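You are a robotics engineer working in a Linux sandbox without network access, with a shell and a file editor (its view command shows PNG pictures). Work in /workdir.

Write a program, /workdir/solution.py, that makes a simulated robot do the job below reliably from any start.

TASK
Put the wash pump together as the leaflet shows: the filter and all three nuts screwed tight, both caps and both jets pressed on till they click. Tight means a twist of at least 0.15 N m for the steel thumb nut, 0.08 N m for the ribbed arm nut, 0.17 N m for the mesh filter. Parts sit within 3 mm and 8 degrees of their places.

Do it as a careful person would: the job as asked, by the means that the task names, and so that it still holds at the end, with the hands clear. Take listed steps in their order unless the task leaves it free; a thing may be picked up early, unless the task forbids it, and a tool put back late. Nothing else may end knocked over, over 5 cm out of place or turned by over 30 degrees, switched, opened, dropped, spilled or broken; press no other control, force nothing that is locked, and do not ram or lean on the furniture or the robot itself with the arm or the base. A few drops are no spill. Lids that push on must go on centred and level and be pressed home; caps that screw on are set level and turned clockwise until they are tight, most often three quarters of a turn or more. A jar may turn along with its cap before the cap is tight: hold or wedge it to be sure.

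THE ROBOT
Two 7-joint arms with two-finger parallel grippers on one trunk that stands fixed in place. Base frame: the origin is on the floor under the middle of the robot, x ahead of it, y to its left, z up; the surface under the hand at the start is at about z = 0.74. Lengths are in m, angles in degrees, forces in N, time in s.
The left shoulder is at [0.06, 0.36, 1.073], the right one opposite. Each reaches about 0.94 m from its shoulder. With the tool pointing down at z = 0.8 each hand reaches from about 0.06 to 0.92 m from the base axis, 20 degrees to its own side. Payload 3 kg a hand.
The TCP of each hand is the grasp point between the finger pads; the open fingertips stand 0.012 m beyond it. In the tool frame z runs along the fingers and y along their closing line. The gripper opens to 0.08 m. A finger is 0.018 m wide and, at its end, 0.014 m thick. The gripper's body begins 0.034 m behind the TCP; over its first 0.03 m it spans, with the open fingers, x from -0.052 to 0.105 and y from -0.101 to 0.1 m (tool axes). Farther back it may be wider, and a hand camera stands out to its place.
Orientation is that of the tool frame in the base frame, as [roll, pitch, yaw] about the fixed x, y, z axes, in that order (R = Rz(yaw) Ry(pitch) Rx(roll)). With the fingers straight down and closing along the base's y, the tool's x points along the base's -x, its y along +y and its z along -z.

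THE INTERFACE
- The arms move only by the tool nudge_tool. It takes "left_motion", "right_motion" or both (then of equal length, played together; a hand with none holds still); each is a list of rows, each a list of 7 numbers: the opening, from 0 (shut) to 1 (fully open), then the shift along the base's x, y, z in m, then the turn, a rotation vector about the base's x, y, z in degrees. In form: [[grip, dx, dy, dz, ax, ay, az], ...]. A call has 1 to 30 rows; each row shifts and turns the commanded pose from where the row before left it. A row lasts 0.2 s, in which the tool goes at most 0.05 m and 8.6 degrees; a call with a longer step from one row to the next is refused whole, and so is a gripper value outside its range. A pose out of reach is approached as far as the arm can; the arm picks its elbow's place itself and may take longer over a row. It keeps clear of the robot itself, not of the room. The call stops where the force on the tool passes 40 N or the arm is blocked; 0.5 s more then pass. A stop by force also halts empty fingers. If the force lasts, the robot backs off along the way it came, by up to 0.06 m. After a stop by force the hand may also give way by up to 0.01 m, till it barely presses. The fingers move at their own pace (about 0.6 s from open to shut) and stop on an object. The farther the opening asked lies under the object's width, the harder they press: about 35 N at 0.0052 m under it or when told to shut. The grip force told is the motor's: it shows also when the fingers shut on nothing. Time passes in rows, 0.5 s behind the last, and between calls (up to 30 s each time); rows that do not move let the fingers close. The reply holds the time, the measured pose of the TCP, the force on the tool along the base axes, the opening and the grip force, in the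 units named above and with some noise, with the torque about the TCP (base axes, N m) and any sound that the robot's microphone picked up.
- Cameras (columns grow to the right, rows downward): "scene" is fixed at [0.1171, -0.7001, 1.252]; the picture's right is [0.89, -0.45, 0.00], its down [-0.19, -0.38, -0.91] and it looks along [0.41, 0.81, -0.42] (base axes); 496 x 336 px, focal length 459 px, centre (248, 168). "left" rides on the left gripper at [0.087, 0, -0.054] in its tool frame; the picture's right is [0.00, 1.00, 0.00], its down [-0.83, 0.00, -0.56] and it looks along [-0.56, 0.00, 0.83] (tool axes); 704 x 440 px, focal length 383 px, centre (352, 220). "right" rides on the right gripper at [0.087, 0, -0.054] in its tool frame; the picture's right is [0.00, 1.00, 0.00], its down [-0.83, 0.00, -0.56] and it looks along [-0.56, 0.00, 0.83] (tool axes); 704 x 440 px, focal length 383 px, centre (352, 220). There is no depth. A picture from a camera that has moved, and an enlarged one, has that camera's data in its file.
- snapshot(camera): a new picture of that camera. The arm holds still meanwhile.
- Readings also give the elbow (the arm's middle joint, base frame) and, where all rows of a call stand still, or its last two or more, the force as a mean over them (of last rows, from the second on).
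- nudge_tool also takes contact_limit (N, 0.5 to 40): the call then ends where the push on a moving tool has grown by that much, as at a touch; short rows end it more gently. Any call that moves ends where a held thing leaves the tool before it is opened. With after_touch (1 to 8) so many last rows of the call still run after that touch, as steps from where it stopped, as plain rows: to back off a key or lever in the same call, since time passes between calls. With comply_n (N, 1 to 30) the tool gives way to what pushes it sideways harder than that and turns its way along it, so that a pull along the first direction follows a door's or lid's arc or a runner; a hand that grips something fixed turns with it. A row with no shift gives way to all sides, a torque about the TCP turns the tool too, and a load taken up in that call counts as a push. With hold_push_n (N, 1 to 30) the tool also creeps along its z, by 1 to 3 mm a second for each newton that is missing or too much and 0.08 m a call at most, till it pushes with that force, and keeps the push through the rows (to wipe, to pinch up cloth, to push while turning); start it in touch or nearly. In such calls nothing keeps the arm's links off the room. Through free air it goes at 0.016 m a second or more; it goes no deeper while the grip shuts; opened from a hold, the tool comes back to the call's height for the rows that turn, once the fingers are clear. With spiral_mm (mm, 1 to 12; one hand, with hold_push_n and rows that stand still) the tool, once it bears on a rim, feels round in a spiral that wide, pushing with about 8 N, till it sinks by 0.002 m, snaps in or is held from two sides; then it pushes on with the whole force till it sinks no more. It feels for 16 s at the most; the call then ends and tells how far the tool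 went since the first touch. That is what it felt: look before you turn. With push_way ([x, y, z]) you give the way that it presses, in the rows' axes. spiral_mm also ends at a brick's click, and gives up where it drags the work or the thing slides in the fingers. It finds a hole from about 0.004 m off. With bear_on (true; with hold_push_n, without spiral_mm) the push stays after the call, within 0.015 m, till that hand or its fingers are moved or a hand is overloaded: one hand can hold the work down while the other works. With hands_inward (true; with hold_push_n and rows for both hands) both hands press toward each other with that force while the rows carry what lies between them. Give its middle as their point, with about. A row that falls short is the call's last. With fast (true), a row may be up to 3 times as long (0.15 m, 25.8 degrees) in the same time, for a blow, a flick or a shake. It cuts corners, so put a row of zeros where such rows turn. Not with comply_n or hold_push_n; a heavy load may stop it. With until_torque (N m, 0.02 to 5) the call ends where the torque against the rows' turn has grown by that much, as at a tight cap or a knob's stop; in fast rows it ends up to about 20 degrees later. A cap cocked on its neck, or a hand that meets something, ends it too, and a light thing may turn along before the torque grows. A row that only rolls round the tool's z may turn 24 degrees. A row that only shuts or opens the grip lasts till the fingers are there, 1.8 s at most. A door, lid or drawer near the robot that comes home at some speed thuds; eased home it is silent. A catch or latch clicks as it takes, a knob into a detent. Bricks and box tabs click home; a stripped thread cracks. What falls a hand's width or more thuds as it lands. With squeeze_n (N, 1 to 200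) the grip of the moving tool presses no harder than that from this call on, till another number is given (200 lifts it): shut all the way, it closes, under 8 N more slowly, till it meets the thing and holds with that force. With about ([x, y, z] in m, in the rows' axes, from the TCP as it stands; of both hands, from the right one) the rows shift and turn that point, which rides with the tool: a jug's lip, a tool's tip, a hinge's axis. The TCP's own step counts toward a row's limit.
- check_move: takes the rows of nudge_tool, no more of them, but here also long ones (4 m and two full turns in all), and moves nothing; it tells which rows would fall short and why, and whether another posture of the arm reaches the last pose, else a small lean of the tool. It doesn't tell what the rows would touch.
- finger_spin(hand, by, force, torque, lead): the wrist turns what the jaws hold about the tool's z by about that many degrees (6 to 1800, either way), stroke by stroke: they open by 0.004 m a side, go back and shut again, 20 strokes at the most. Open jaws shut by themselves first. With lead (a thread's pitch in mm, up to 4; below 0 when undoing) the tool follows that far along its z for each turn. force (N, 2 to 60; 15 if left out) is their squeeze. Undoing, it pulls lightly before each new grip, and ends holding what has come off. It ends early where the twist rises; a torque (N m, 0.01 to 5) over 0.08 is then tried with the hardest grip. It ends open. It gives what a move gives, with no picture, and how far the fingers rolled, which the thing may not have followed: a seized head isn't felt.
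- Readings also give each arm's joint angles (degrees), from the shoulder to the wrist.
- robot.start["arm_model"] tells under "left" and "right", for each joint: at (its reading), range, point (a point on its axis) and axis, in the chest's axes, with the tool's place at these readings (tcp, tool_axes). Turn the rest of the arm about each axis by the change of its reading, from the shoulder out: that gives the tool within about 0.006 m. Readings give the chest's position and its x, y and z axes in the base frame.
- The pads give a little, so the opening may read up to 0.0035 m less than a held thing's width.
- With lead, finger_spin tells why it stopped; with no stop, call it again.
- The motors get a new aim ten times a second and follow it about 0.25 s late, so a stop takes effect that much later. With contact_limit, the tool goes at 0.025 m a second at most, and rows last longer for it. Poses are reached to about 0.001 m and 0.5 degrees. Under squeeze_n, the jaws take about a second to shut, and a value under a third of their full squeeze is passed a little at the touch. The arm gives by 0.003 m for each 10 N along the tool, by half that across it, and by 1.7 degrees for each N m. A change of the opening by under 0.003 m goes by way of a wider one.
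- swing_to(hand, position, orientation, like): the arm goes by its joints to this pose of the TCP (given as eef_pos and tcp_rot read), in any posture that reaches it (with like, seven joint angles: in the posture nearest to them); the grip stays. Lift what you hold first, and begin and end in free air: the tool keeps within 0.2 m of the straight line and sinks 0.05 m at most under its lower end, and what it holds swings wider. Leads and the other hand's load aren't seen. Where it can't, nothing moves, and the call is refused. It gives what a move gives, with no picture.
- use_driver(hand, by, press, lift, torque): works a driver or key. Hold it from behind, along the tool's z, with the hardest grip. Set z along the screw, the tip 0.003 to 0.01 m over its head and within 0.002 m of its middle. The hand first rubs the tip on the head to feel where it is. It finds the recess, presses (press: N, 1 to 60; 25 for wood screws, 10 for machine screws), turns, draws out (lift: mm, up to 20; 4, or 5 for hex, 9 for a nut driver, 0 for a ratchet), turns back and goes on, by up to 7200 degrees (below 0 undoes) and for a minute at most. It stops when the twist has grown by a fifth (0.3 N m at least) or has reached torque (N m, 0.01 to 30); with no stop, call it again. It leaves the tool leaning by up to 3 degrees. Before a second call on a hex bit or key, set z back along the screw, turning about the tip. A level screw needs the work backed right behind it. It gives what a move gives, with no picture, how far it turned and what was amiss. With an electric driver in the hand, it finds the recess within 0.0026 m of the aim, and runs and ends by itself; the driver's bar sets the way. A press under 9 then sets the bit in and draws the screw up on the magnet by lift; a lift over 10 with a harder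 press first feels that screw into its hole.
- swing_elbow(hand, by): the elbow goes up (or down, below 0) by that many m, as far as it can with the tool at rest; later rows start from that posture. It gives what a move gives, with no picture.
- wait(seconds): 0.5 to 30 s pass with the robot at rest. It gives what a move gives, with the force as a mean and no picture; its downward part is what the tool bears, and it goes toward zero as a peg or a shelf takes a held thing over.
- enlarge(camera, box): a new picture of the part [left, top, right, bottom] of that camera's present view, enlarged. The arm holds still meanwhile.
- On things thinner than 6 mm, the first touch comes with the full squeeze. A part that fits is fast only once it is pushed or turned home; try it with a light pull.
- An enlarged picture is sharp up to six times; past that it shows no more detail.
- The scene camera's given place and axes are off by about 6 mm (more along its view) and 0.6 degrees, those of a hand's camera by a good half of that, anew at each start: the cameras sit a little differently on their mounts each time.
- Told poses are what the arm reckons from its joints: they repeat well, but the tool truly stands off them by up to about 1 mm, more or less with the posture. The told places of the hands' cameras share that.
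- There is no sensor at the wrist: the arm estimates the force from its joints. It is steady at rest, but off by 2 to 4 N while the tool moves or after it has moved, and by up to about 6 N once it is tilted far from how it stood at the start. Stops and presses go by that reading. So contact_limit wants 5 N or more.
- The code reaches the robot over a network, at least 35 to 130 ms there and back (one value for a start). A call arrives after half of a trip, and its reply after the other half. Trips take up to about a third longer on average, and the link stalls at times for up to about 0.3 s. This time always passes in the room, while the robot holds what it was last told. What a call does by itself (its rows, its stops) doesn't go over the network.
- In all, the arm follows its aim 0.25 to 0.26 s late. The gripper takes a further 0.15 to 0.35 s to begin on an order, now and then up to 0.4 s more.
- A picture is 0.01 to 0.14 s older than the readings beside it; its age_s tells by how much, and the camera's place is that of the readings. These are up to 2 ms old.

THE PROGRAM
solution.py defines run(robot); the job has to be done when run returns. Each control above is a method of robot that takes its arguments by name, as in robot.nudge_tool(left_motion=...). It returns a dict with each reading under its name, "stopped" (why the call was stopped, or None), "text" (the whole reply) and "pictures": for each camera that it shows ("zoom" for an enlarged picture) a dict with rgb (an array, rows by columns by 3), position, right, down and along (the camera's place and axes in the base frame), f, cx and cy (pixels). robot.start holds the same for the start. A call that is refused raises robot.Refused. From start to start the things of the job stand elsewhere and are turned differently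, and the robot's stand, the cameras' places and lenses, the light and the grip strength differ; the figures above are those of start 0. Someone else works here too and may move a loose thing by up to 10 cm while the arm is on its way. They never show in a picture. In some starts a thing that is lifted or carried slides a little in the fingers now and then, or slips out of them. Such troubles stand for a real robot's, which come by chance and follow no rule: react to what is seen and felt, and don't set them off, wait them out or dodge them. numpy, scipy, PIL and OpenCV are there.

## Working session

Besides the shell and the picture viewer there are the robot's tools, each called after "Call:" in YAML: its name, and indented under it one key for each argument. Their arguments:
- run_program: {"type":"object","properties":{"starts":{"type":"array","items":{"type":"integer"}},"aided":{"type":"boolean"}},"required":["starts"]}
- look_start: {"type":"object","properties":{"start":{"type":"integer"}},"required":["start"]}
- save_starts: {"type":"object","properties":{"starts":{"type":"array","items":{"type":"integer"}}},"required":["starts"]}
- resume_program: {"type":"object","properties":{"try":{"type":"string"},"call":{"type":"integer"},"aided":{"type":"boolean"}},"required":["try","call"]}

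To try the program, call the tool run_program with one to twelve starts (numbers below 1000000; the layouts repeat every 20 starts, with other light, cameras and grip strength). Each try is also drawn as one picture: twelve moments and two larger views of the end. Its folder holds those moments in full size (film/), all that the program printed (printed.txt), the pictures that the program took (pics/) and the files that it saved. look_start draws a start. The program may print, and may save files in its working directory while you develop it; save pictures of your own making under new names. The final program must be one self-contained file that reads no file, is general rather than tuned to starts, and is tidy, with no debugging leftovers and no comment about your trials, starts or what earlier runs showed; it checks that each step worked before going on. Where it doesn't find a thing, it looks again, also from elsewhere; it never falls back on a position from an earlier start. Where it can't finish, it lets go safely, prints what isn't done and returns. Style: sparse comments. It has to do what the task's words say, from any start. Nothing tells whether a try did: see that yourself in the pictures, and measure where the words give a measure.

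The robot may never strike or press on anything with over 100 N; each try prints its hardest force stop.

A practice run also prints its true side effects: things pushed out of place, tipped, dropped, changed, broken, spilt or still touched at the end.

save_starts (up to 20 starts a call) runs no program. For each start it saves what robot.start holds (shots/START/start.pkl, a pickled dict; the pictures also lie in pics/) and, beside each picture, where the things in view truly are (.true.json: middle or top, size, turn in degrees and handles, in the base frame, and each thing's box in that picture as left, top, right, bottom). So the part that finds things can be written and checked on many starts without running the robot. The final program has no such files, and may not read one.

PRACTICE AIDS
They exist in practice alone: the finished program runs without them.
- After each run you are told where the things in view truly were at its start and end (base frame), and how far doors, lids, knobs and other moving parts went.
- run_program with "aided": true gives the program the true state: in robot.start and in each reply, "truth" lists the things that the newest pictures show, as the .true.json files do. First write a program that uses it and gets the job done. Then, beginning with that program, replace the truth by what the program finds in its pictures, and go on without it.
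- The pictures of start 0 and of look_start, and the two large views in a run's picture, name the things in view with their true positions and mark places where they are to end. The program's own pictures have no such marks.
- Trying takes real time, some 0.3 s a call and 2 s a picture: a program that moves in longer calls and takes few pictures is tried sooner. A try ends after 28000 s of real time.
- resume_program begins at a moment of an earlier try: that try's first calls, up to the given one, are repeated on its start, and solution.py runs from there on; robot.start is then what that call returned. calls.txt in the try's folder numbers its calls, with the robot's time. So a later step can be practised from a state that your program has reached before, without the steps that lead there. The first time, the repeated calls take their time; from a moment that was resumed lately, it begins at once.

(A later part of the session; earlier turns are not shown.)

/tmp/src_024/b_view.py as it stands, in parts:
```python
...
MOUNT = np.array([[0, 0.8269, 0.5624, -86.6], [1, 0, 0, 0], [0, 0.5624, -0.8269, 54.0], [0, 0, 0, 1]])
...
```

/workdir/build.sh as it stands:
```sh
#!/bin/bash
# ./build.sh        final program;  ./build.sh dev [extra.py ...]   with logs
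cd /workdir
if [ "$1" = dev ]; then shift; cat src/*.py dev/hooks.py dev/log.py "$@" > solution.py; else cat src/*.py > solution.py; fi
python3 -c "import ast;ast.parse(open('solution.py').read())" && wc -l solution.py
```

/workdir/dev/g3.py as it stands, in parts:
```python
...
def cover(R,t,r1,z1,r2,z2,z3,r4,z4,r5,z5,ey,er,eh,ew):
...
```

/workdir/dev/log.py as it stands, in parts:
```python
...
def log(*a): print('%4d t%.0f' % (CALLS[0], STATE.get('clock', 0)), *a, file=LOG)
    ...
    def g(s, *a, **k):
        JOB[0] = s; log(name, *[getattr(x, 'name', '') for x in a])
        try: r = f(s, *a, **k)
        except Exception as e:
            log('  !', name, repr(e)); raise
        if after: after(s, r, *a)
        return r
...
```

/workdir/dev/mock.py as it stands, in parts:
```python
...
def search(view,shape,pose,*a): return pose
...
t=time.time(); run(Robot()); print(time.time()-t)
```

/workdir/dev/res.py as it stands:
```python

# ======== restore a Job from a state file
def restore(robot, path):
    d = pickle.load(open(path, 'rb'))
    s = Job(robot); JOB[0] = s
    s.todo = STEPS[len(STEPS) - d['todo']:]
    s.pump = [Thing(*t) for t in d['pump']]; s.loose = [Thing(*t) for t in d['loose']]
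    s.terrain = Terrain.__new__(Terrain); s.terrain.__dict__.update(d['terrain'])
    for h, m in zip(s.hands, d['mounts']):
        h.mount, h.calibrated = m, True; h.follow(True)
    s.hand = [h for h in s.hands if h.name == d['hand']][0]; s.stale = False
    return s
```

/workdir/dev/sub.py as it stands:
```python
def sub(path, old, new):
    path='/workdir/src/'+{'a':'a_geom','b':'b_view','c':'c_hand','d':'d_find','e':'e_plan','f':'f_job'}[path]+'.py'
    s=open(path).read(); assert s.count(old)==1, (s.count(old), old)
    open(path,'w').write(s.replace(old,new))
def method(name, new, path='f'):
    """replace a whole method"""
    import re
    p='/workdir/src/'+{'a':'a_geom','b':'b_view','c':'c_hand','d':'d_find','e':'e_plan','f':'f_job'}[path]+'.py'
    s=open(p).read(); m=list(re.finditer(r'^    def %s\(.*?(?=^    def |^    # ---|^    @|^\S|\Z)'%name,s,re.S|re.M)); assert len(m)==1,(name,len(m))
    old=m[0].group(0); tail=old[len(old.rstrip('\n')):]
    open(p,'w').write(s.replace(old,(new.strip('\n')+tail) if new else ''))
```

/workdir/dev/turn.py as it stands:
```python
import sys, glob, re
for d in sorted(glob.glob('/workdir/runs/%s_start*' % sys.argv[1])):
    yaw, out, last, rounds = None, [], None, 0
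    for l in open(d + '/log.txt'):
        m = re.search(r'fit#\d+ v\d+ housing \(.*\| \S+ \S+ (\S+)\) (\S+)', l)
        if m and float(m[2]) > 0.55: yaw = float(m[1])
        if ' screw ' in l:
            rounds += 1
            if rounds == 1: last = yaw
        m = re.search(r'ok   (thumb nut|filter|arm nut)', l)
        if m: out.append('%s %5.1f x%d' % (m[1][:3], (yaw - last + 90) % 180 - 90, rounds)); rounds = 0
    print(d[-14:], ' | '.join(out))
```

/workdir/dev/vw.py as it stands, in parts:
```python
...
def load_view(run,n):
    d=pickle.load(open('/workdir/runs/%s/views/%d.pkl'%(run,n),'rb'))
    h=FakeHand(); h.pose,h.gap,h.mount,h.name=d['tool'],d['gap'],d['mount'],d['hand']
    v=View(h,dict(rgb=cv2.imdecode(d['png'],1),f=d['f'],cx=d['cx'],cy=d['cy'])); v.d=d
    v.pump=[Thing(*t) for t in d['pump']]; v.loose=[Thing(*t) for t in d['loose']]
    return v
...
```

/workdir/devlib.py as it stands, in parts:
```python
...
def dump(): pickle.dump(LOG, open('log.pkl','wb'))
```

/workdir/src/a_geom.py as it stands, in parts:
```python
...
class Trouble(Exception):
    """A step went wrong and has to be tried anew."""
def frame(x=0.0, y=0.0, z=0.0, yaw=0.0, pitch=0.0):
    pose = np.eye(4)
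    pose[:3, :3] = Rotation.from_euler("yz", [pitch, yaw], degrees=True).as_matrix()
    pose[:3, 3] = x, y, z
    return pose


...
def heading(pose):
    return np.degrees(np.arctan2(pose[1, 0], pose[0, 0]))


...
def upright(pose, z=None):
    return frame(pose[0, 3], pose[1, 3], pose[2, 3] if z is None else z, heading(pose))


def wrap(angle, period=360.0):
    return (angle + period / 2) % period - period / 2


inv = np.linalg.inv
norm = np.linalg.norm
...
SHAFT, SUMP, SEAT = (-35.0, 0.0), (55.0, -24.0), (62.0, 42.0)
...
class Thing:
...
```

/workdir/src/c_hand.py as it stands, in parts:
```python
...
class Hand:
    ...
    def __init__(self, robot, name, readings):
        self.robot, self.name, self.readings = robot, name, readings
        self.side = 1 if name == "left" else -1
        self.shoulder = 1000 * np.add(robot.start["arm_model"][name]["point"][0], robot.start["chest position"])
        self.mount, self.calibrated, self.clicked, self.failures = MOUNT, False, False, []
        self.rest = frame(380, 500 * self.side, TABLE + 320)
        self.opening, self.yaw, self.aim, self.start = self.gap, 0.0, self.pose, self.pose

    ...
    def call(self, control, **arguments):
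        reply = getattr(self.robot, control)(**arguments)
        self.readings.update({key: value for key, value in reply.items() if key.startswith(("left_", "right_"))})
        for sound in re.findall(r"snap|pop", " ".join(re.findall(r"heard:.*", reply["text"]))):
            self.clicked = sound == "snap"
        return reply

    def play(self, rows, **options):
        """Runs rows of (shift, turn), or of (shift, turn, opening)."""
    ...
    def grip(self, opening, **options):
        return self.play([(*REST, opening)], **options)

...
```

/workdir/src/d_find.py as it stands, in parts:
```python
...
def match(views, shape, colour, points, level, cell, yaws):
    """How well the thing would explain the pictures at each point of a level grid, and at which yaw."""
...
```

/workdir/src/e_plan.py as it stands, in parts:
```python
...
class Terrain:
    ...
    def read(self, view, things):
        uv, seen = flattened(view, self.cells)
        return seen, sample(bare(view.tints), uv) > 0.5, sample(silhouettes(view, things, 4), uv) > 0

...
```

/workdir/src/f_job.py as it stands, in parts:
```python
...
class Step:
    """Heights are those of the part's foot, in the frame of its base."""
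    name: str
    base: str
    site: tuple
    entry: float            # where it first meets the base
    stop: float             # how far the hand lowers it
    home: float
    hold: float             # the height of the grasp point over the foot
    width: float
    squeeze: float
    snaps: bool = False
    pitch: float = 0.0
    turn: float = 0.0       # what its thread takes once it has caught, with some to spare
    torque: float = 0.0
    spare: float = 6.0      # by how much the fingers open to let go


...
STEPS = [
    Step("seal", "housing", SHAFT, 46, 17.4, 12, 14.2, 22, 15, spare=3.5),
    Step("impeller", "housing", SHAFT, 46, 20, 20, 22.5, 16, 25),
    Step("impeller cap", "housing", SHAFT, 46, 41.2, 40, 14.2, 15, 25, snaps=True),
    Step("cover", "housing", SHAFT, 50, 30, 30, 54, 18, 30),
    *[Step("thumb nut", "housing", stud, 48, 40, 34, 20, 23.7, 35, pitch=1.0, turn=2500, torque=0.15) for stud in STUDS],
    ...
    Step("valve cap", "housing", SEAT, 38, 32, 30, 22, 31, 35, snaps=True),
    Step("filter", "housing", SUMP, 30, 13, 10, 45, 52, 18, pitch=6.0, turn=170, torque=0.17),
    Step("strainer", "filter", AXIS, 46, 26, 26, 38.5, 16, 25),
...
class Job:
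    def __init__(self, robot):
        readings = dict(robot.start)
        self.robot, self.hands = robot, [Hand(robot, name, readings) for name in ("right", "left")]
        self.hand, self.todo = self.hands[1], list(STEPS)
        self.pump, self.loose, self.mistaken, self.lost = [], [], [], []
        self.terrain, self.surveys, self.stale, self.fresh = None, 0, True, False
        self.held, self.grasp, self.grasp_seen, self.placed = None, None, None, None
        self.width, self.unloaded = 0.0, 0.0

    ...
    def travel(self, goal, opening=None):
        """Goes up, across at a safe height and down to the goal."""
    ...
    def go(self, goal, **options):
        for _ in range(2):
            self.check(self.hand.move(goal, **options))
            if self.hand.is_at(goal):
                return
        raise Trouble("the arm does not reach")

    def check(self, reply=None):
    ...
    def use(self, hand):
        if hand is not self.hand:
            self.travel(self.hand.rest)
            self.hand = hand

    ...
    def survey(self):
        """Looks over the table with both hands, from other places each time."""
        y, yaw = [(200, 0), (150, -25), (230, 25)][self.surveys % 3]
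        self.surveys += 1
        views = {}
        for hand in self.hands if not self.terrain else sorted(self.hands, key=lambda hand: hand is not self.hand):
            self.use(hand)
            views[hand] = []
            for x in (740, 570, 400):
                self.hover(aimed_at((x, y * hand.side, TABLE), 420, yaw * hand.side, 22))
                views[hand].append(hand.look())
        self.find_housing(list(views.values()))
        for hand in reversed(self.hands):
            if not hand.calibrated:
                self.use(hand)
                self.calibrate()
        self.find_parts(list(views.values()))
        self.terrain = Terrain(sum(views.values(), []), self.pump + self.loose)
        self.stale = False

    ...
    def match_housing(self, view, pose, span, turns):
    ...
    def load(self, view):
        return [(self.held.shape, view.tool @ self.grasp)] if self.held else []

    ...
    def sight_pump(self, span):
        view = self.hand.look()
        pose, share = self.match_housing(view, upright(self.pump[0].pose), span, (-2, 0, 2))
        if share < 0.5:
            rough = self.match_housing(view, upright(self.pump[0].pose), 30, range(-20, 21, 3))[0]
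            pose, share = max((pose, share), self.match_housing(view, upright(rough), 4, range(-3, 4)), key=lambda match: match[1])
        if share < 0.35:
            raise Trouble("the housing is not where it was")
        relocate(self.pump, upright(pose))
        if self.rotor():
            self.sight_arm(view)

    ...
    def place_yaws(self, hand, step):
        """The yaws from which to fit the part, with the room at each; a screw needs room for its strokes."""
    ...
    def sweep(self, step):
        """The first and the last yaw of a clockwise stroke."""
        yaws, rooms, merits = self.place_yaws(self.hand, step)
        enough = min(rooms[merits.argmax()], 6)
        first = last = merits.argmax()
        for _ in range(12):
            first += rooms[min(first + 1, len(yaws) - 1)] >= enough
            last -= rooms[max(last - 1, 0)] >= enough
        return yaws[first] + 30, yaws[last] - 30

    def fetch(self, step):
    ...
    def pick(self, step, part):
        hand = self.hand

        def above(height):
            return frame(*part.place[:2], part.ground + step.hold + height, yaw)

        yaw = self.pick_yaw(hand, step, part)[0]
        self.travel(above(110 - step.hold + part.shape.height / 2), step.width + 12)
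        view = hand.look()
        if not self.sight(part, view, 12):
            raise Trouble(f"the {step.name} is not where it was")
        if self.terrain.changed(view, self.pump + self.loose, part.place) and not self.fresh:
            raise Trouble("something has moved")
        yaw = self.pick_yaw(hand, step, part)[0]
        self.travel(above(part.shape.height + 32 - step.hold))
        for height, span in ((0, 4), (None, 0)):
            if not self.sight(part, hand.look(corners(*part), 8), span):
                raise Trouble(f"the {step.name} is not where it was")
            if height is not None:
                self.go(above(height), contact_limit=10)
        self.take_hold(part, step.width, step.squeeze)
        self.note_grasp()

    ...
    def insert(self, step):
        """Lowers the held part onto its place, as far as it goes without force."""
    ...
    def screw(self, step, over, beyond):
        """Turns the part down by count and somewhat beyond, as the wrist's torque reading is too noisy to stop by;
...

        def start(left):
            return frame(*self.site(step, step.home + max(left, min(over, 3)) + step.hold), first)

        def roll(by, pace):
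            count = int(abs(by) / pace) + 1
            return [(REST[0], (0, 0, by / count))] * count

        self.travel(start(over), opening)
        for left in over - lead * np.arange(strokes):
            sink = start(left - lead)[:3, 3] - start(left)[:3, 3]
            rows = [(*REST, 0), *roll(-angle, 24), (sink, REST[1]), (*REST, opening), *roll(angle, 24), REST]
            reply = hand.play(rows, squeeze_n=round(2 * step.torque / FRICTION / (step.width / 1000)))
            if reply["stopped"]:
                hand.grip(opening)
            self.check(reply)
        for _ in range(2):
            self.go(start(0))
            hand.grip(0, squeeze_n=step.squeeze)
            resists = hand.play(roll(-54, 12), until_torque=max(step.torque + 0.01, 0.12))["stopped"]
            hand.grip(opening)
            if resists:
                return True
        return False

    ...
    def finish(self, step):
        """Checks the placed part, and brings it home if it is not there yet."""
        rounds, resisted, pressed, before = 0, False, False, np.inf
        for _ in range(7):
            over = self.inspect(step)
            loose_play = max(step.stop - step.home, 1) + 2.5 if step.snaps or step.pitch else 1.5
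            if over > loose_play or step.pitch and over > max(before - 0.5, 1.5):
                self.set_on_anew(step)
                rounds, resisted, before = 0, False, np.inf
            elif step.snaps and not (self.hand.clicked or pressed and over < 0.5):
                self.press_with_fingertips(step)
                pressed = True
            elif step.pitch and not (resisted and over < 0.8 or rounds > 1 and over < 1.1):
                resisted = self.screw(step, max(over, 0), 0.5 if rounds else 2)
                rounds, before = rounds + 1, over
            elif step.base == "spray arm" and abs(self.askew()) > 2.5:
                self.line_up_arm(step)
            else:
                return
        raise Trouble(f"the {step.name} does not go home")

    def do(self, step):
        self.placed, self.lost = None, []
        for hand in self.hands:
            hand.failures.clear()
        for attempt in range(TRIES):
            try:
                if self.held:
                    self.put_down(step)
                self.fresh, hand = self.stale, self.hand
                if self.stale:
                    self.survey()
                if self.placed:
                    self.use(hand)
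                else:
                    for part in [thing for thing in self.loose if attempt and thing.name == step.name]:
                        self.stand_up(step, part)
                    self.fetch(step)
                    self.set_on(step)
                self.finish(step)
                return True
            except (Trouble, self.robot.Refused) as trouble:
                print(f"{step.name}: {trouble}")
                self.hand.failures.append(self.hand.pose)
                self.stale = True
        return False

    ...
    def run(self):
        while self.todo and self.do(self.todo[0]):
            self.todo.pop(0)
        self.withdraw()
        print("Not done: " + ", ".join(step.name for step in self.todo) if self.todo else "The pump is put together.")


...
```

```bash
cd /workdir && awk '/screw filter/{p=1} /ok   filter/{p=0} p' runs/049_start1050/log.txt | cut -c1-220; for r in 040 044 046 049; do python3 dev/turn.py $r; done | grep "x2\|x3"
```

```text
 357 t602 screw filter  
 358 t604     r nudge 9  (536.60 -88.50 833.90 | -0.02 -0.22 149.5) gap 58.0/0 [-0.2, 1.5, 0.2] [-0.13, -0.2, 0.1]  
 359 t606     r nudge 1 {'contact_limit': 15} (536.80 -88.40 797.20 | -0.02 -0.22 149.4) gap 58.0/0 [-1.5, 0.8, 1.7] [-0.1, -0.27, 0.06]  
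 360 t610     r nudge 12 {'squeeze_n': 18} (537.30 -88.80 797.50 | -0.05 -0.09 149.6) gap 57.5/0 [0.0, 0.5, 1.1] [-0.09, -0.08, 0.08]  
 361 t614     r nudge 12 {'squeeze_n': 18} (536.70 -88.40 797.10 | -0.15 -0.26 149.4) gap 57.7/0 [-0.6, 0.1, 0.6] [0.04, -0.21, 0.02]  
 362 t616     r nudge 2  (536.80 -88.40 797.10 | -0.15 -0.26 149.4) gap 57.7/0 [-0.4, 0.3, 0.6] [0.03, -0.19, 0.03]  
 363 t617     r nudge 1 {'squeeze_n': 18} (536.90 -88.20 797.20 | -0.15 -0.26 149.4) gap 50.6/17 [-0.6, 0.1, 0.5] [0.05, -0.25, 0.0]  
 364 t618     r nudge 5 {'until_torque': 0.18000000000000002} (536.70 -88.20 797.20 | -0.24 -0.20 148.7) gap 50.6/17 [-1.5, 1.5, 0.2] [-0.18, 0.0, -0.1] stopped in row 2 (right hand): the torque grew by the amount asked;
 365 t619     r nudge 1  (536.80 -88.20 797.20 | -0.24 -0.21 148.9) gap 59.6/0 [-0.1, 0.6, -0.2] [-0.16, 0.03, 0.02]  
 365 t619   tight True -
 365 t619 inspect filter
 366 t621     r nudge 3  (536.50 -88.20 845.30 | -0.22 0.02 149.3) gap 57.5/0 [-0.4, 1.1, -1.0] [-0.14, -0.14, -0.1]  
 367 t622     r nudge 2  (537.20 -87.70 845.20 | -0.04 -0.45 148.8) gap 57.5/0 [-0.6, 0.4, -1.1] [-0.04, -0.15, 0.03]  
 368 t622     fit#220 v104 housing (554.22 -30.20 739.75 | 0.13 0.44 -83.0) 0.52  -
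 369 t622     fit#221 v105 filter (537.35 -87.87 750.33 | 0.24 0.35 -7.5) 0.39  -
 369 t622     fit#222 v105 filter (536.19 -87.76 750.57 | -0.29 -0.57 -7.5) 0.64  -
 369 t622     fit#223 v105 filter (536.46 -87.75 752.80 | 0.20 0.26 -7.5) 0.48  -
 369 t622   over 0.82
 369 t622 screw filter  
 370 t624     r nudge 3  (536.80 -88.30 796.20 | 0.01 0.22 149.7) gap 57.5/0 [-0.6, 0.3, 1.4] [-0.04, -0.32, 0.02]  
 371 t628     r nudge 12 {'squeeze_n': 18} (537.50 -87.70 796.50 | 0.14 0.04 149.6) gap 58.4/1 [0.2, 2.9, 0.6] [0.01, -0.15, 0.05]  
 372 t629     r nudge 2  (537.60 -87.70 796.60 | 0.14 0.04 149.6) gap 58.4/2 [0.2, 2.9, 0.6] [0.01, -0.16, 0.04]  
 373 t630     r nudge 1 {'squeeze_n': 18} (537.50 -87.30 796.80 | 0.22 -0.01 149.6) gap 51.3/18 [1.1, 3.8, 2.0] [-0.05, -0.15, 0.0]  
 374 t631     r nudge 5 {'until_torque': 0.18000000000000002} (537.20 -87.00 796.70 | 0.09 -0.05 148.6) gap 50.8/16 [-1.5, 3.2, 1.5] [-0.21, -0.2, -0.03] stopped in row 2 (right hand): the torque grew by the amount asked
 375 t632     r nudge 1  (537.20 -87.00 796.70 | 0.09 -0.05 148.6) gap 58.0/0 [-1.0, 0.8, 1.0] [-0.15, -0.16, 0.14]  
 375 t632   tight True -
 375 t632 inspect filter
 376 t633     r nudge 3  (536.90 -87.10 845.90 | 0.09 -0.05 148.6) gap 58.0/0 [0.3, 2.2, -0.3] [-0.16, -0.14, -0.01]  
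 377 t634     r nudge 2  (537.60 -88.30 845.50 | 0.09 -0.05 148.6) gap 58.0/0 [-0.1, 1.8, 0.1] [-0.17, -0.08, 0.07]  
 378 t634     fit#224 v106 housing (555.55 -29.51 740.21 | -0.11 -0.13 -86.2) 0.34  -
 378 t634     fit#225 v106 housing (559.99 -31.22 739.75 | -0.14 0.05 -91.2) 0.72  -
 378 t634     fit#226 v106 housing (560.00 -31.22 739.76 | -0.14 0.05 -91.2) 0.72  -
 379 t634     fit#227 v107 filter (534.82 -85.80 749.95 | -0.12 0.04 -15.7) 0.68  -
 379 t634     fit#228 v107 filter (534.80 -85.79 749.94 | -0.12 0.05 -15.7) 0.67  -
 379 t634     fit#229 v107 filter (535.04 -85.76 751.55 | -0.29 -0.66 -15.7) 0.32  -
 379 t634   over 0.20
/040_start1018 thu  -1.3 x1 | thu  -1.8 x1 | fil  -2.5 x1 | arm -15.3 x2
/040_start1021 thu  -0.1 x2 | thu   0.1 x1 | fil  -1.0 x1 | arm  -0.5 x1
/046_start1043 thu  -0.7 x1 | thu  -0.7 x1 | fil  -2.5 x1 | arm -16.1 x3
/049_start1048 thu  -0.3 x1 | thu  -0.4 x1 | fil  -2.0 x1 | arm  -8.1 x2
/049_start1050 thu  -0.6 x1 | thu  -1.3 x1 | fil -10.9 x2 | arm   0.0 x1
/049_start1059 thu   0.0 x1 | thu  -0.1 x1 | fil -21.1 x2 | arm  -2.8 x1
```

```bash
cd /workdir && for r in 049_start1048 040_start1018; do awk '/screw arm nut/{p=1} /ok   arm nut/{p=0} p' runs/$r/log.txt | grep -v "fit#.*arm nut\|nudge 18 \|spray arm" | cut -c1-190; echo; done
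```

```text
 478 t754 screw arm nut  
 479 t756     r nudge 2  (643.70 -11.50 862.30 | -0.15 0.17 105.8) gap 35.2/0 [-0.1, -0.6, 0.5] [0.08, 0.07, -0.03]  
 480 t760     r nudge 12 {'squeeze_n': 15} (643.70 -10.90 861.90 | -0.15 0.16 106.3) gap 35.2/0 [0.1, 0.9, 0.7] [-0.04, -0.05, -0.22]  
 481 t765     r nudge 12 {'squeeze_n': 15} (643.50 -10.80 861.30 | -0.19 -0.06 106.3) gap 35.4/0 [0.9, 0.5, 1.6] [-0.09, 0.08, -0.06]  
 482 t769     r nudge 12 {'squeeze_n': 15} (643.80 -11.00 861.20 | -0.12 0.07 106.4) gap 35.0/0 [0.8, 1.8, 1.7] [-0.05, 0.06, -0.09]  
 483 t773     r nudge 12 {'squeeze_n': 15} (643.50 -11.30 861.50 | -0.07 -0.12 106.0) gap 35.2/0 [0.5, 0.2, 0.8] [0.0, 0.03, -0.05]  
 484 t778     r nudge 12 {'squeeze_n': 15} (643.60 -11.30 860.20 | -0.03 0.10 106.1) gap 35.8/0 [-0.3, 0.7, 0.3] [0.04, -0.06, -0.08]  
 485 t782     r nudge 12 {'squeeze_n': 15} (643.80 -11.40 859.90 | 0.04 0.22 106.5) gap 35.4/0 [-0.5, 0.5, -0.4] [0.05, -0.06, -0.06]  
 486 t786     r nudge 12 {'squeeze_n': 15} (643.70 -11.80 859.70 | -0.12 0.07 106.2) gap 35.2/0 [-0.4, 0.6, 0.9] [-0.11, -0.06, -0.07]  
 487 t790     r nudge 12 {'squeeze_n': 15} (644.40 -11.50 859.00 | 0.04 0.22 106.1) gap 35.2/0 [1.3, 0.4, 1.3] [-0.08, 0.04, -0.06]  
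 488 t794     r nudge 12 {'squeeze_n': 15} (644.20 -11.20 859.00 | -0.19 -0.06 106.4) gap 35.6/0 [0.0, -0.5, 2.2] [0.03, 0.0, -0.09]  
 489 t798     r nudge 12 {'squeeze_n': 15} (643.70 -11.10 858.40 | 0.01 0.32 106.4) gap 35.8/0 [0.3, 0.8, 1.5] [0.04, 0.08, -0.02]  
 490 t802     r nudge 12 {'squeeze_n': 15} (643.80 -11.00 858.00 | -0.12 0.07 106.0) gap 35.2/0 [-0.7, -0.4, 1.3] [0.21, -0.11, -0.11]  
 491 t806     r nudge 12 {'squeeze_n': 15} (643.40 -11.60 857.70 | 0.07 0.12 106.2) gap 35.2/0 [0.5, 0.6, 0.8] [0.01, 0.04, -0.03]  
 492 t810     r nudge 12 {'squeeze_n': 15} (643.90 -11.50 857.20 | -0.19 -0.06 106.5) gap 35.2/0 [-0.8, -0.2, 1.0] [-0.02, -0.1, -0.14]  
 493 t814     r nudge 12 {'squeeze_n': 15} (643.50 -11.60 856.50 | 0.19 0.06 106.4) gap 35.4/0 [-0.2, 0.9, 0.2] [-0.03, -0.03, -0.04]  
 494 t818     r nudge 12 {'squeeze_n': 15} (644.10 -10.60 856.40 | 0.19 0.06 106.1) gap 35.8/0 [0.3, 1.4, 0.5] [-0.01, -0.05, -0.07]  
 495 t822     r nudge 12 {'squeeze_n': 15} (644.00 -10.50 856.40 | -0.12 0.07 106.0) gap 35.6/0 [-0.6, 0.9, 0.4] [-0.06, -0.08, 0.03]  
 496 t826     r nudge 12 {'squeeze_n': 15} (643.50 -11.10 855.80 | -0.12 0.07 106.2) gap 35.0/0 [-0.5, 1.1, 0.5] [-0.09, -0.08, -0.06]  
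 497 t830     r nudge 12 {'squeeze_n': 15} (643.60 -11.00 854.90 | -0.10 -0.03 106.2) gap 35.4/0 [-1.2, 2.0, 0.8] [-0.06, -0.01, -0.09]  
 498 t834     r nudge 12 {'squeeze_n': 15} (643.90 -11.10 854.80 | 0.00 -0.00 106.3) gap 35.2/0 [0.2, 0.8, 1.4] [-0.1, -0.05, 0.05]  
 499 t838     r nudge 12 {'squeeze_n': 15} (643.80 -11.30 854.70 | 0.10 0.03 106.3) gap 35.2/0 [-0.7, 0.7, 2.4] [-0.04, -0.1, -0.12]  
 500 t842     r nudge 12 {'squeeze_n': 15} (643.60 -11.40 854.90 | -0.12 0.07 106.1) gap 35.2/0 [-0.4, 1.5, 1.9] [-0.12, -0.13, 0.0]  
 501 t847     r nudge 12 {'squeeze_n': 15} (643.70 -11.50 855.00 | 0.00 -0.00 106.3) gap 35.0/0 [0.6, 1.1, 0.8] [-0.09, 0.06, -0.13]  
 502 t851     r nudge 12 {'squeeze_n': 15} (643.40 -11.50 854.80 | -0.10 -0.03 106.0) gap 35.4/0 [-0.7, 0.3, 0.6] [-0.03, -0.05, -0.09]  
 503 t855     r nudge 12 {'squeeze_n': 15} (643.90 -11.20 854.90 | -0.12 0.07 106.4) gap 35.2/0 [1.0, 0.5, 0.6] [-0.04, 0.04, -0.07]  
 504 t859     r nudge 12 {'squeeze_n': 15} (643.60 -11.10 854.80 | 0.12 -0.07 106.2) gap 35.0/0 [0.5, 1.1, 0.9] [-0.18, 0.01, -0.13]  
 505 t863     r nudge 12 {'squeeze_n': 15} (644.10 -11.40 854.80 | 0.12 -0.07 106.4) gap 35.6/0 [0.2, -0.3, -0.1] [0.15, 0.0, -0.12]  
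 506 t867     r nudge 12 {'squeeze_n': 15} (643.90 -11.50 855.50 | -0.03 0.10 106.2) gap 35.8/0 [0.2, 1.1, 0.6] [-0.11, 0.13, -0.03]  
 507 t868     r nudge 2  (643.20 -10.50 855.40 | 0.07 0.12 105.6) gap 35.8/0 [0.9, 1.0, 0.6] [-0.03, 0.1, -0.15]  
 508 t870     r nudge 1 {'squeeze_n': 21} (642.60 -10.50 855.40 | -0.05 0.19 105.6) gap 29.2/20 [-3.8, -1.2, 1.7] [-0.05, -0.05, -0.07]  
 509 t870     r nudge 5 {'until_torque': 0.12} (642.50 -10.20 855.40 | 0.03 0.32 103.7) gap 29.2/20 [0.0, 1.9, 0.7] [-0.06, 0.02, -0.05] stopped in row 2 (right hand): the torque grew by the
 510 t872     r nudge 1  (642.70 -10.50 855.40 | 0.03 0.32 103.6) gap 35.2/0 [0.5, 0.1, 1.0] [-0.03, -0.02, 0.04]  
 510 t872   tight True -
 510 t872 inspect arm nut
 511 t872     r nudge 2  (642.80 -10.50 901.20 | 0.05 0.22 103.6) gap 35.2/0 [1.4, 1.1, 1.1] [-0.11, 0.08, -0.09]  
 512 t874     r nudge 2  (643.30 -11.60 901.20 | 0.03 0.32 103.6) gap 35.2/0 [0.2, 1.3, 1.2] [-0.13, 0.0, -0.09]  
 513 t874     fit#307 v153 housing (641.78 23.69 739.92 | -0.19 -0.13 91.6) 0.68  -
 514 t874   over 0.86
 514 t874 screw arm nut  
 515 t876     r nudge 5  (642.90 -10.90 885.40 | -0.01 -0.14 130.9) gap 35.2/0 [0.9, 2.3, 0.8] [-0.17, -0.02, -0.01]  
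 516 t878     r nudge 1 {'contact_limit': 15} (642.80 -10.90 852.90 | 0.07 -0.08 130.9) gap 35.2/0 [0.5, 2.0, 0.8] [-0.22, -0.05, -0.02]  
 517 t883     r nudge 16 {'squeeze_n': 15} (643.50 -11.30 852.80 | -0.15 -0.13 131.1) gap 35.8/0 [1.5, 0.9, 1.8] [-0.07, 0.17, -0.1]  
 518 t887     r nudge 16 {'squeeze_n': 15} (642.70 -11.50 852.60 | -0.15 -0.13 131.2) gap 35.2/0 [-0.6, 1.5, 1.1] [0.0, -0.04, -0.07]  
 519 t888     r nudge 2  (642.70 -11.30 852.80 | -0.08 -0.07 131.0) gap 35.2/0 [-0.1, 1.7, 0.9] [-0.12, -0.03, -0.01]  
 520 t890     r nudge 1 {'squeeze_n': 21} (642.50 -11.50 852.70 | -0.14 0.01 131.0) gap 29.2/20 [-2.8, -0.7, 1.7] [-0.06, 0.08, -0.09]  
 521 t890     r nudge 5 {'until_torque': 0.12} (643.10 -12.30 852.80 | -0.04 -0.28 127.2) gap 29.2/20 [0.9, 0.8, 2.9] [-0.15, 0.05, -0.06] stopped in row 2 (right hand): the torque grew by t
 522 t892     r nudge 1  (642.90 -12.10 852.80 | -0.04 -0.28 127.2) gap 35.2/0 [0.0, 0.8, 2.3] [-0.03, -0.02, -0.08]  
 522 t892   tight True -
 522 t892 inspect arm nut
 523 t893     r nudge 3  (642.60 -11.80 901.30 | -0.04 -0.28 127.2) gap 35.2/0 [0.1, 1.8, 0.9] [-0.07, 0.11, -0.03]  
 524 t894     r nudge 2  (642.60 -11.70 901.10 | -0.04 -0.28 127.2) gap 35.2/0 [0.2, 1.5, 0.8] [-0.07, 0.06, -0.05]  
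 525 t894     fit#315 v155 housing (645.66 21.99 740.76 | -0.30 -0.30 88.1) 0.47  -
 525 t894     fit#316 v155 housing (644.22 23.60 739.70 | -0.43 -0.20 86.7) 0.71  -
 525 t894     fit#317 v155 housing (644.26 23.60 739.68 | -0.44 -0.22 86.7) 0.72  -
 526 t894   over 0.93

 475 t764 screw arm nut  
 476 t768     r nudge 9  (568.90 21.40 894.60 | -0.25 0.34 171.9) gap 35.3/0 [0.4, 0.8, 0.1] [-0.1, 0.0, -0.04]  
 477 t770     r nudge 1 {'contact_limit': 15} (568.80 22.00 861.80 | -0.27 0.24 171.8) gap 35.3/0 [-0.1, 0.4, 1.1] [-0.09, -0.04, 0.08]  
 478 t775     r nudge 20 {'squeeze_n': 21} (568.70 20.90 860.50 | -0.28 0.14 171.9) gap 35.3/0 [0.9, 0.7, 0.9] [-0.03, 0.08, 0.08]  
 479 t781     r nudge 20 {'squeeze_n': 21} (568.00 20.80 859.80 | 0.01 0.10 172.0) gap 36.0/0 [0.0, 1.6, -0.3] [-0.21, -0.01, -0.05]  
 480 t787     r nudge 20 {'squeeze_n': 21} (569.00 21.40 859.70 | -0.49 0.07 171.7) gap 36.0/0 [-0.9, 1.0, 0.8] [-0.11, -0.08, -0.04]  
 481 t793     r nudge 20 {'squeeze_n': 21} (568.30 21.60 858.60 | -0.40 0.05 172.1) gap 35.3/0 [0.5, 0.5, 0.6] [-0.13, -0.01, 0.01]  
 482 t799     r nudge 20 {'squeeze_n': 21} (569.00 21.30 857.80 | -0.07 0.21 171.8) gap 35.5/0 [-0.2, 0.7, 0.3] [-0.05, -0.2, -0.03]  
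 483 t804     r nudge 20 {'squeeze_n': 21} (569.10 20.80 857.00 | -0.30 0.04 171.9) gap 35.3/0 [-0.1, 0.2, -0.7] [0.0, -0.19, -0.08]  
 484 t810     r nudge 20 {'squeeze_n': 21} (568.30 21.20 856.00 | -0.31 -0.06 171.7) gap 34.8/0 [0.6, 0.8, 1.0] [-0.12, 0.04, 0.06]  
 485 t816     r nudge 20 {'squeeze_n': 21} (568.90 21.80 855.20 | -0.48 0.17 171.8) gap 35.8/0 [-0.2, -0.1, 1.1] [0.05, -0.14, 0.04]  
 486 t822     r nudge 20 {'squeeze_n': 21} (568.20 21.20 855.20 | -0.40 0.06 171.8) gap 35.3/0 [0.2, 0.3, 0.3] [-0.11, -0.09, 0.02]  
 487 t827     r nudge 20 {'squeeze_n': 21} (569.10 21.10 855.60 | -0.30 0.04 171.7) gap 35.3/0 [-0.1, 0.8, -0.2] [-0.09, -0.04, -0.01]  
 488 t832     r nudge 20 {'squeeze_n': 21} (568.70 20.70 855.40 | -0.49 0.07 171.8) gap 35.5/0 [-0.3, 1.4, 0.9] [-0.1, -0.14, 0.01]  
 489 t838     r nudge 20 {'squeeze_n': 21} (569.40 21.30 855.30 | -0.41 -0.04 172.0) gap 35.5/0 [-1.6, 0.7, -0.6] [-0.11, -0.19, 0.03]  
 490 t839     r nudge 2  (569.30 21.40 855.30 | 0.03 0.20 171.9) gap 35.5/0 [0.1, 1.1, 0.9] [-0.09, 0.0, 0.11]  
 491 t840     r nudge 1 {'squeeze_n': 21} (569.10 22.20 856.10 | 0.10 -0.01 171.9) gap 29.3/20 [3.0, 3.8, 1.3] [0.07, -0.03, 0.05]  
 492 t841     r nudge 5 {'until_torque': 0.12} (568.40 22.40 856.10 | 0.21 0.07 170.6) gap 29.0/20 [-2.2, 1.6, 1.3] [0.02, -0.14, -0.01] stopped in row 2 (right hand): the torque grew by the
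 493 t842     r nudge 1  (568.60 22.20 856.00 | 0.21 0.07 170.6) gap 35.0/0 [0.0, 0.3, 1.6] [-0.09, -0.08, -0.03]  
 493 t842   tight True -
 493 t842 inspect arm nut
 494 t843     r nudge 2  (568.30 22.40 901.70 | 0.21 0.07 170.6) gap 35.0/0 [1.4, 0.7, 1.4] [-0.07, -0.02, 0.09]  
 495 t844     r nudge 2  (568.60 21.10 901.50 | 0.21 0.07 170.6) gap 35.0/0 [1.7, 0.9, 1.1] [-0.1, 0.07, 0.11]  
 496 t844     fit#297 v149 housing (567.74 -12.96 740.50 | -0.07 -0.11 -95.2) 0.33  -
 496 t844     fit#298 v149 housing (565.67 -12.05 740.03 | 0.13 0.52 -100.3) 0.44  -
 497 t844   over 0.90
 497 t844 screw arm nut  
 498 t848     r nudge 8  (573.00 22.60 885.80 | -0.40 0.36 116.8) gap 35.0/0 [-0.7, 1.1, 0.8] [-0.07, -0.09, 0.08]  
 499 t850     r nudge 1 {'contact_limit': 15} (572.10 22.90 853.10 | -0.22 -0.00 116.8) gap 35.0/0 [-1.7, -1.3, 0.0] [0.08, -0.28, 0.03]  
 500 t854     r nudge 10 {'squeeze_n': 21} (572.90 22.20 853.00 | -0.18 -0.09 116.7) gap 35.5/0 [0.0, 0.4, 1.1] [-0.07, -0.12, 0.02]  
 501 t857     r nudge 10 {'squeeze_n': 21} (573.40 22.40 853.30 | -0.36 0.05 116.5) gap 35.3/0 [0.4, 1.3, -0.3] [-0.12, -0.02, -0.04]  
 502 t861     r nudge 10 {'squeeze_n': 21} (572.70 22.10 852.90 | -0.13 -0.18 116.6) gap 35.3/0 [-0.8, 0.4, 0.0] [-0.04, -0.07, 0.06]  
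 503 t864     r nudge 10 {'squeeze_n': 21} (572.50 22.00 853.50 | -0.13 -0.18 116.7) gap 35.3/0 [0.2, 1.1, 1.2] [-0.06, 0.03, -0.02]  
 504 t867     r nudge 10 {'squeeze_n': 21} (572.30 22.30 853.10 | -0.22 -0.00 116.9) gap 35.5/0 [-0.4, 1.0, -0.2] [-0.15, -0.06, 0.04]  
 505 t868     r nudge 2  (572.30 22.40 853.20 | -0.18 -0.09 116.8) gap 35.5/0 [-1.2, 1.4, 0.0] [-0.14, -0.06, 0.05]  
 506 t870     r nudge 1 {'squeeze_n': 21} (572.60 22.70 853.60 | -0.18 -0.09 116.8) gap 29.0/20 [1.7, 3.2, 0.7] [-0.14, -0.06, 0.05]  
 507 t871     r nudge 5 {'until_torque': 0.12} (572.10 23.60 853.60 | -0.05 -0.13 115.2) gap 29.3/20 [0.2, 4.7, 0.8] [-0.05, 0.05, -0.1] stopped in row 2 (right hand): the torque grew by the
 508 t872     r nudge 1  (572.70 23.10 853.80 | -0.09 -0.04 115.2) gap 38.4/0 [-0.1, 0.8, 1.3] [-0.17, -0.04, 0.02]  
 508 t872   tight True -
 508 t872 inspect arm nut
 509 t873     r nudge 2  (572.50 23.40 900.80 | -0.05 -0.13 115.2) gap 35.8/0 [-0.6, 0.8, 1.5] [-0.14, -0.06, 0.02]  
 510 t874     r nudge 2  (571.80 22.30 901.60 | -0.09 -0.04 115.2) gap 35.8/0 [-0.5, 0.4, 0.6] [-0.13, 0.05, -0.01]  
 511 t874     fit#307 v151 housing (563.70 -10.02 740.41 | 0.08 0.15 -102.5) 0.37  -
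 511 t874     fit#308 v151 housing (560.10 -8.96 740.40 | 0.12 0.29 -108.0) 0.74  -
 512 t874   over -0.01
```

```bash
cd /workdir && export OPENBLAS_NUM_THREADS=1 && cat > dev/hs.py <<'EOF'
# housing share statistics in sight_pump; compare with a wide search
exec(open('/workdir/dev/vw.py').read())
import sys
rows=[]
for run in sorted(glob.glob('/workdir/runs/04[69]_start*')):
    last=None; ctx=''
    for l in open(run+'/log.txt'):
        m=re.match(r'\s*\d+ t\d+ (\w+) ?(.*)',l)
        if m and m[1] in('inspect','insert','survey','calibrate','screw'): prev,ctx=ctx,m[1]+' '+m[2].strip()
        m=re.search(r'fit#\d+ v(\d+) housing \((\S+) (\S+) (\S+) \| \S+ \S+ (\S+)\) (\S+)',l)
        if m and ctx.split()[0] in('inspect','insert') and m[1]!=last:
            last=m[1]; rows.append((run.split('/')[-1],int(m[1]),ctx,prev,float(m[6])))
sh=np.array([r[4] for r in rows]); print(len(sh),np.percentile(sh,[0,1,2,5,10,25,50,75]))
pickle.dump(rows,open('/tmp/hs.pkl','wb'))
for r in rows:
    if r[4]<0.56: print(r)
EOF
python3 dev/hs.py
```

```text
1175 [0.14   0.5274 0.55   0.59   0.61   0.65   0.7    0.75  ]
('046_start1036', 71, 'insert thumb nut', 'inspect thumb nut', 0.55)
('046_start1036', 75, 'inspect thumb nut', 'screw thumb nut', 0.52)
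('046_start1037', 26, 'inspect seal', 'insert seal', 0.55)
('046_start1037', 75, 'inspect thumb nut', 'screw thumb nut', 0.53)
('046_start1037', 149, 'inspect arm nut', 'screw arm nut', 0.54)
('046_start1042', 171, 'inspect arm nut', 'screw arm nut', 0.54)
('046_start1043', 161, 'inspect arm nut', 'screw arm nut', 0.28)
('046_start1044', 26, 'inspect seal', 'insert seal', 0.18)
('046_start1044', 52, 'insert cover', 'inspect impeller cap', 0.53)
('046_start1044', 53, 'insert cover', 'inspect impeller cap', 0.5)
('046_start1044', 73, 'insert thumb nut', 'inspect thumb nut', 0.55)
('046_start1044', 77, 'inspect thumb nut', 'screw thumb nut', 0.54)
('046_start1044', 106, 'inspect filter', 'screw filter', 0.39)
('046_start1044', 133, 'inspect spray arm', 'insert spray arm', 0.54)
('046_start1046', 64, 'inspect thumb nut', 'screw thumb nut', 0.55)
('046_start1046', 75, 'inspect thumb nut', 'screw thumb nut', 0.5)
('046_start1046', 137, 'insert arm nut', 'inspect spray arm', 0.55)
('046_start1046', 142, 'inspect arm nut', 'screw arm nut', 0.53)
('049_start1048', 155, 'inspect arm nut', 'screw arm nut', 0.47)
('049_start1050', 104, 'inspect filter', 'screw filter', 0.52)
('049_start1050', 106, 'inspect filter', 'screw filter', 0.34)
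('049_start1050', 144, 'inspect arm nut', 'screw arm nut', 0.51)
('049_start1051', 79, 'inspect thumb nut', 'screw thumb nut', 0.55)
('049_start1059', 26, 'inspect seal', 'insert seal', 0.55)
('049_start1059', 53, 'insert cover', 'inspect impeller cap', 0.53)
('049_start1059', 108, 'inspect filter', 'screw filter', 0.51)
('049_start1059', 110, 'inspect filter', 'screw filter', 0.14)
```

```bash
cd /workdir && export OPENBLAS_NUM_THREADS=1 && cat > dev/hs2.py <<'EOF'
exec(open('/workdir/dev/vw.py').read())
import time
rows=pickle.load(open('/tmp/hs.pkl','rb'))
part=int(sys.argv[1])
sel=[r for r in rows if r[3].startswith('screw') and r[2].startswith('inspect') and 'thumb' not in r[2] or r[4]<0.58]
for run,n,ctx,prev,sh in sel[part::2]:
    v=load_view(run,n); s=Job.__new__(Job); s.pump=v.pump; s.held=None
    if v.d['held']: s.held=Thing(v.d['held'][0],frame()); s.grasp=v.d['held'][1]
    p0=upright(s.pump[0].pose); t=time.time()
    a,sa=s.match_housing(v,p0,3,(-2,0,2))
    rough=s.match_housing(v,p0,30,range(-20,21,3))[0]
    b,sb=s.match_housing(v,upright(rough),4,range(-3,4))
    d=norm(a[:2,3]-b[:2,3]); dy=wrap(heading(a)-heading(b))
    if d>0.5 or abs(dy)>0.4: print(run[-4:],n,ctx,'narrow %.2f wide %.2f'%(sa,sb),'diff %.1f mm %.1f deg'%(d,dy),'turn %.1f'%wrap(heading(b)-heading(p0)),'%.1fs'%(time.time()-t))
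print(len(sel))
EOF
(python3 dev/hs2.py 0 > /tmp/h0.txt &) ; python3 dev/hs2.py 1; sleep 8; cat /tmp/h0.txt; python3 - <<'EOF'
import glob,re,collections,numpy as np
d=collections.defaultdict(list)
for f in glob.glob('/workdir/runs/04[0469]_start*/log.txt'):
    cur=None
    for l in open(f):
        m=re.match(r'\s*\d+ t\d+ screw (.*?)\s*$',l)
        if m: cur=m[1]
        m=re.search(r'  over (\S+)',l)
        if m and cur: d[cur].append(float(m[1])); cur=None
for k,v in d.items(): print(k,len(v),np.round(np.mean(v),2),np.round(np.std(v),2),np.sort(v)[:4],np.sort(v)[-8:])
EOF
```

```text
1043 161 inspect arm nut narrow 0.28 wide 0.58 diff 9.0 mm 14.3 deg turn -17.0 1.9s
1044 106 inspect filter narrow 0.39 wide 0.60 diff 0.9 mm 0.7 deg turn -4.0 1.6s
1048 155 inspect arm nut narrow 0.47 wide 0.72 diff 2.1 mm 1.4 deg turn -4.9 2.3s
1050 104 inspect filter narrow 0.52 wide 0.63 diff 0.9 mm 1.0 deg turn -3.8 1.7s
1050 144 inspect arm nut narrow 0.51 wide 0.63 diff 0.3 mm 0.9 deg turn -4.5 2.3s
1059 110 inspect filter narrow 0.14 wide 0.72 diff 30.1 mm 20.3 deg turn -18.0 1.4s
79
1038 104 inspect filter narrow 0.65 wide 0.64 diff 0.6 mm -0.1 deg turn -1.6 1.4s
1039 106 inspect filter narrow 0.64 wide 0.64 diff 0.5 mm 0.1 deg turn -3.4 1.5s
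1044 26 inspect seal narrow 0.18 wide 0.66 diff 5.6 mm 1.4 deg turn -1.3 0.5s
1050 106 inspect filter narrow 0.34 wide 0.72 diff 4.8 mm 5.0 deg turn -8.2 1.7s
1059 108 inspect filter narrow 0.51 wide 0.69 diff 0.7 mm 1.5 deg turn -4.5 1.6s
79
thumb nut 94 -0.11 0.31 [-0.7  -0.67 -0.55 -0.53] [0.42 0.42 0.42 0.45 0.47 0.52 0.53 0.67]
filter 47 0.39 0.25 [-0.08 -0.07 -0.01  0.04] [0.6  0.6  0.63 0.65 0.78 0.8  0.82 1.22]
arm nut 48 -0.08 0.37 [-0.87 -0.84 -0.48 -0.46] [0.23 0.26 0.27 0.4  0.57 0.86 0.9  0.93]
```

```bash
cd /workdir && export OPENBLAS_NUM_THREADS=1 && python3 - <<'EOF'
import sys; sys.path.insert(0,'/workdir/dev')
from sub import *
sub('f','''    torque: float = 0.0
''','''    torque: float = 0.0
    creep: float = 0.0      # how far the housing may turn along with it
''')
sub('f','''SUMP, 30, 13, 10, 45, 52, 18, pitch=6.0, turn=170, torque=0.17),''','''SUMP, 30, 13, 10.3, 45, 52, 18, pitch=6.0, turn=170, torque=0.17, creep=12),''')
sub('f','''        if share < 0.5:
            rough =''','''        if share < 0.62:
            rough =''')
sub('f','''        return yaws[first] + 30, yaws[last] - 30
''','''        return yaws[first] + 30 - step.creep, yaws[last] - 30
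''')
sub('f','''        self.travel(start(over), opening)
        for left in over - lead * np.arange(strokes):
''','''        self.travel(start(over), opening)
        free = hand.force
        for left in over - lead * np.arange(strokes):
''')
sub('f','''            self.check(reply)
        for _ in range(2):
            self.go(start(0))
            hand.grip(0, squeeze_n=step.squeeze)
            resists = hand.play(roll(-54, 12), until_torque=max(step.torque + 0.01, 0.12))["stopped"]
''','''            self.check(reply)
            if norm((hand.force - free)[:2]) > 6.5:
                return False
        for _ in range(2):
            self.go(start(0))
            self.close_on(self.placed, step.width, step.squeeze)
            resists = hand.play(roll(max(last - first, -54), 12), until_torque=max(step.torque + 0.01, 0.12))["stopped"]
''')
method('take_hold','''
    def close_on(self, part, width, squeeze):
        hand = self.hand
        hand.grip(0, squeeze_n=squeeze)
        if not -4.5 < hand.gap - width < 2:
            hand.grip(width + 10)
            raise Trouble(f"the fingers did not close on the {part.name}")

    def take_hold(self, part, width, squeeze):
        self.close_on(part, width, squeeze)
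        (self.pump if part in self.pump else self.loose).remove(part)
        self.held, self.placed, self.width = part, None, width
        self.grasp = self.grasp_seen = inv(self.hand.pose) @ part.pose
''')
sub('c','''        self.mount, self.calibrated, self.clicked, self.failures = MOUNT, False, False, []
''','''        self.mount, self.calibrated = MOUNT, False
        self.clicked, self.popped, self.failures = False, False, []
''')
sub('c','''            self.clicked = sound == "snap"
''','''            self.clicked = sound == "snap"
            self.popped |= sound == "pop"
''')
sub('f','''        self.hand, self.todo = self.hands[1], list(STEPS)
''','''        self.hand, self.todo, self.fitted = self.hands[1], list(STEPS), {}
''')
sub('f','''        self.placed, self.lost = None, []
        for hand in self.hands:
            hand.failures.clear()
''','''        self.placed, self.lost = self.fitted.get(step), []
        for hand in self.hands:
            hand.clicked, hand.popped, hand.failures = False, False, []
''')
sub('f','''                self.fresh, hand = self.stale, self.hand
''','''                self.fresh = self.stale
''')
sub('f','''                    self.use(hand)
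                else:
                    for part in''','''                    self.use(max(self.hands, key=lambda hand: self.place_yaws(hand, step)[2].max()))
                else:
                    for part in''')
sub('f','''            self.todo.pop(0)
''','''            step = self.todo.pop(0)
            self.fitted[step] = self.placed
            # What was heard to pop off is pressed home again, unless it lies under the cover.
            if not step.snaps and any(hand.popped for hand in self.hands):
                self.todo[:0] = [done for done in self.fitted if done.snaps and done.site != SHAFT]
''')
EOF
python3 - <<'EOF'
import glob,re,collections,numpy as np
# lateral force change after counting strokes, against the reading before the strokes; gap at the test stroke
d=collections.defaultdict(list); g=collections.defaultdict(list)
for f in glob.glob('/workdir/runs/04[0469]_start*/log.txt'):
    cur=None
    for l in open(f):
        m=re.match(r'\s*\d+ t\d+ screw (.*?)\s*$',l)
        if m: cur=m[1]; started=False
        if 'tight' in l or ' ! ' in l: cur=None
        m=re.search(r'nudge (\d+) (.*?)\(.*gap (\S+)/\S+ \[(.*?), (.*?), ',l)
        if m and cur:
            F=np.array([float(m[4]),float(m[5])])
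            if 'squeeze' in m[2] and int(m[1])>5: started=True; d[cur].append((np.linalg.norm(F-free),f[-14:-8]))
            elif 'squeeze' in m[2]: g[cur].append(float(m[3]))
            elif not started: free=F
for k,v in d.items(): print(k,len(v),[(round(a,1),b) for a,b in sorted(v)[-8:]], np.sort(g[k])[[0,1,2,3,-2,-1]])
EOF
```

```text
thumb nut 3222 [(np.float64(4.1), 'rt1059'), (np.float64(4.1), 'rt1022'), (np.float64(4.2), 'rt1016'), (np.float64(4.3), 'rt1016'), (np.float64(4.4), 'rt1024'), (np.float64(4.4), 'rt1016'), (np.float64(4.8), 'rt1016'), (np.float64(5.3), 'rt1016')] [22.3 22.3 22.4 22.4 23.2 23.2]
filter 130 [(np.float64(3.0), 'rt1053'), (np.float64(3.0), 'rt1017'), (np.float64(3.1), 'rt1032'), (np.float64(3.2), 'rt1013'), (np.float64(3.3), 'rt1016'), (np.float64(3.3), 'rt1013'), (np.float64(4.2), 'rt1053'), (np.float64(7.7), 'rt1059')] [ 0.   0.  50.5 50.6 51.5 51.5]
arm nut 807 [(np.float64(3.3), 'rt1023'), (np.float64(3.3), 'rt1023'), (np.float64(3.3), 'rt1018'), (np.float64(3.4), 'rt1054'), (np.float64(3.4), 'rt1054'), (np.float64(3.4), 'rt1017'), (np.float64(3.6), 'rt1024'), (np.float64(3.8), 'rt1046')] [28.8 28.8 28.8 28.8 29.3 29.4]
```

```bash
cd /workdir && export OPENBLAS_NUM_THREADS=1 && python3 - <<'EOF'
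import sys; sys.path.insert(0,'/workdir/dev')
from sub import *
sub('f','''self.screw(step, max(over, 0), 0.5 if rounds else 2)''','''self.screw(step, max(over, 0), 0.5 if over < 1.5 else 1.1 if rounds else 2)''')
EOF
cat > dev/y8.py <<'EOF'

def run(robot):
    s = restore(robot, '/workdir/runs/049_start1059/state_387.pkl')
    s.fitted = {STEPS[2]: None, STEPS[7]: [t for t in s.pump if t.name == 'valve cap'][0]}
    s.todo = s.todo[:1]
    _finish = Job.finish
    def finish(s, step):
        _finish(s, step)
        if step.name == 'strainer': s.hand.popped = True
    Job.finish = finish
    s.run()
EOF
./build.sh dev && python3 dev/mock.py 22 | tail -2; ./build.sh dev dev/res.py dev/y8.py
```

```text
1790 solution.py
The pump is put together.
3.6526215076446533
1813 solution.py
```

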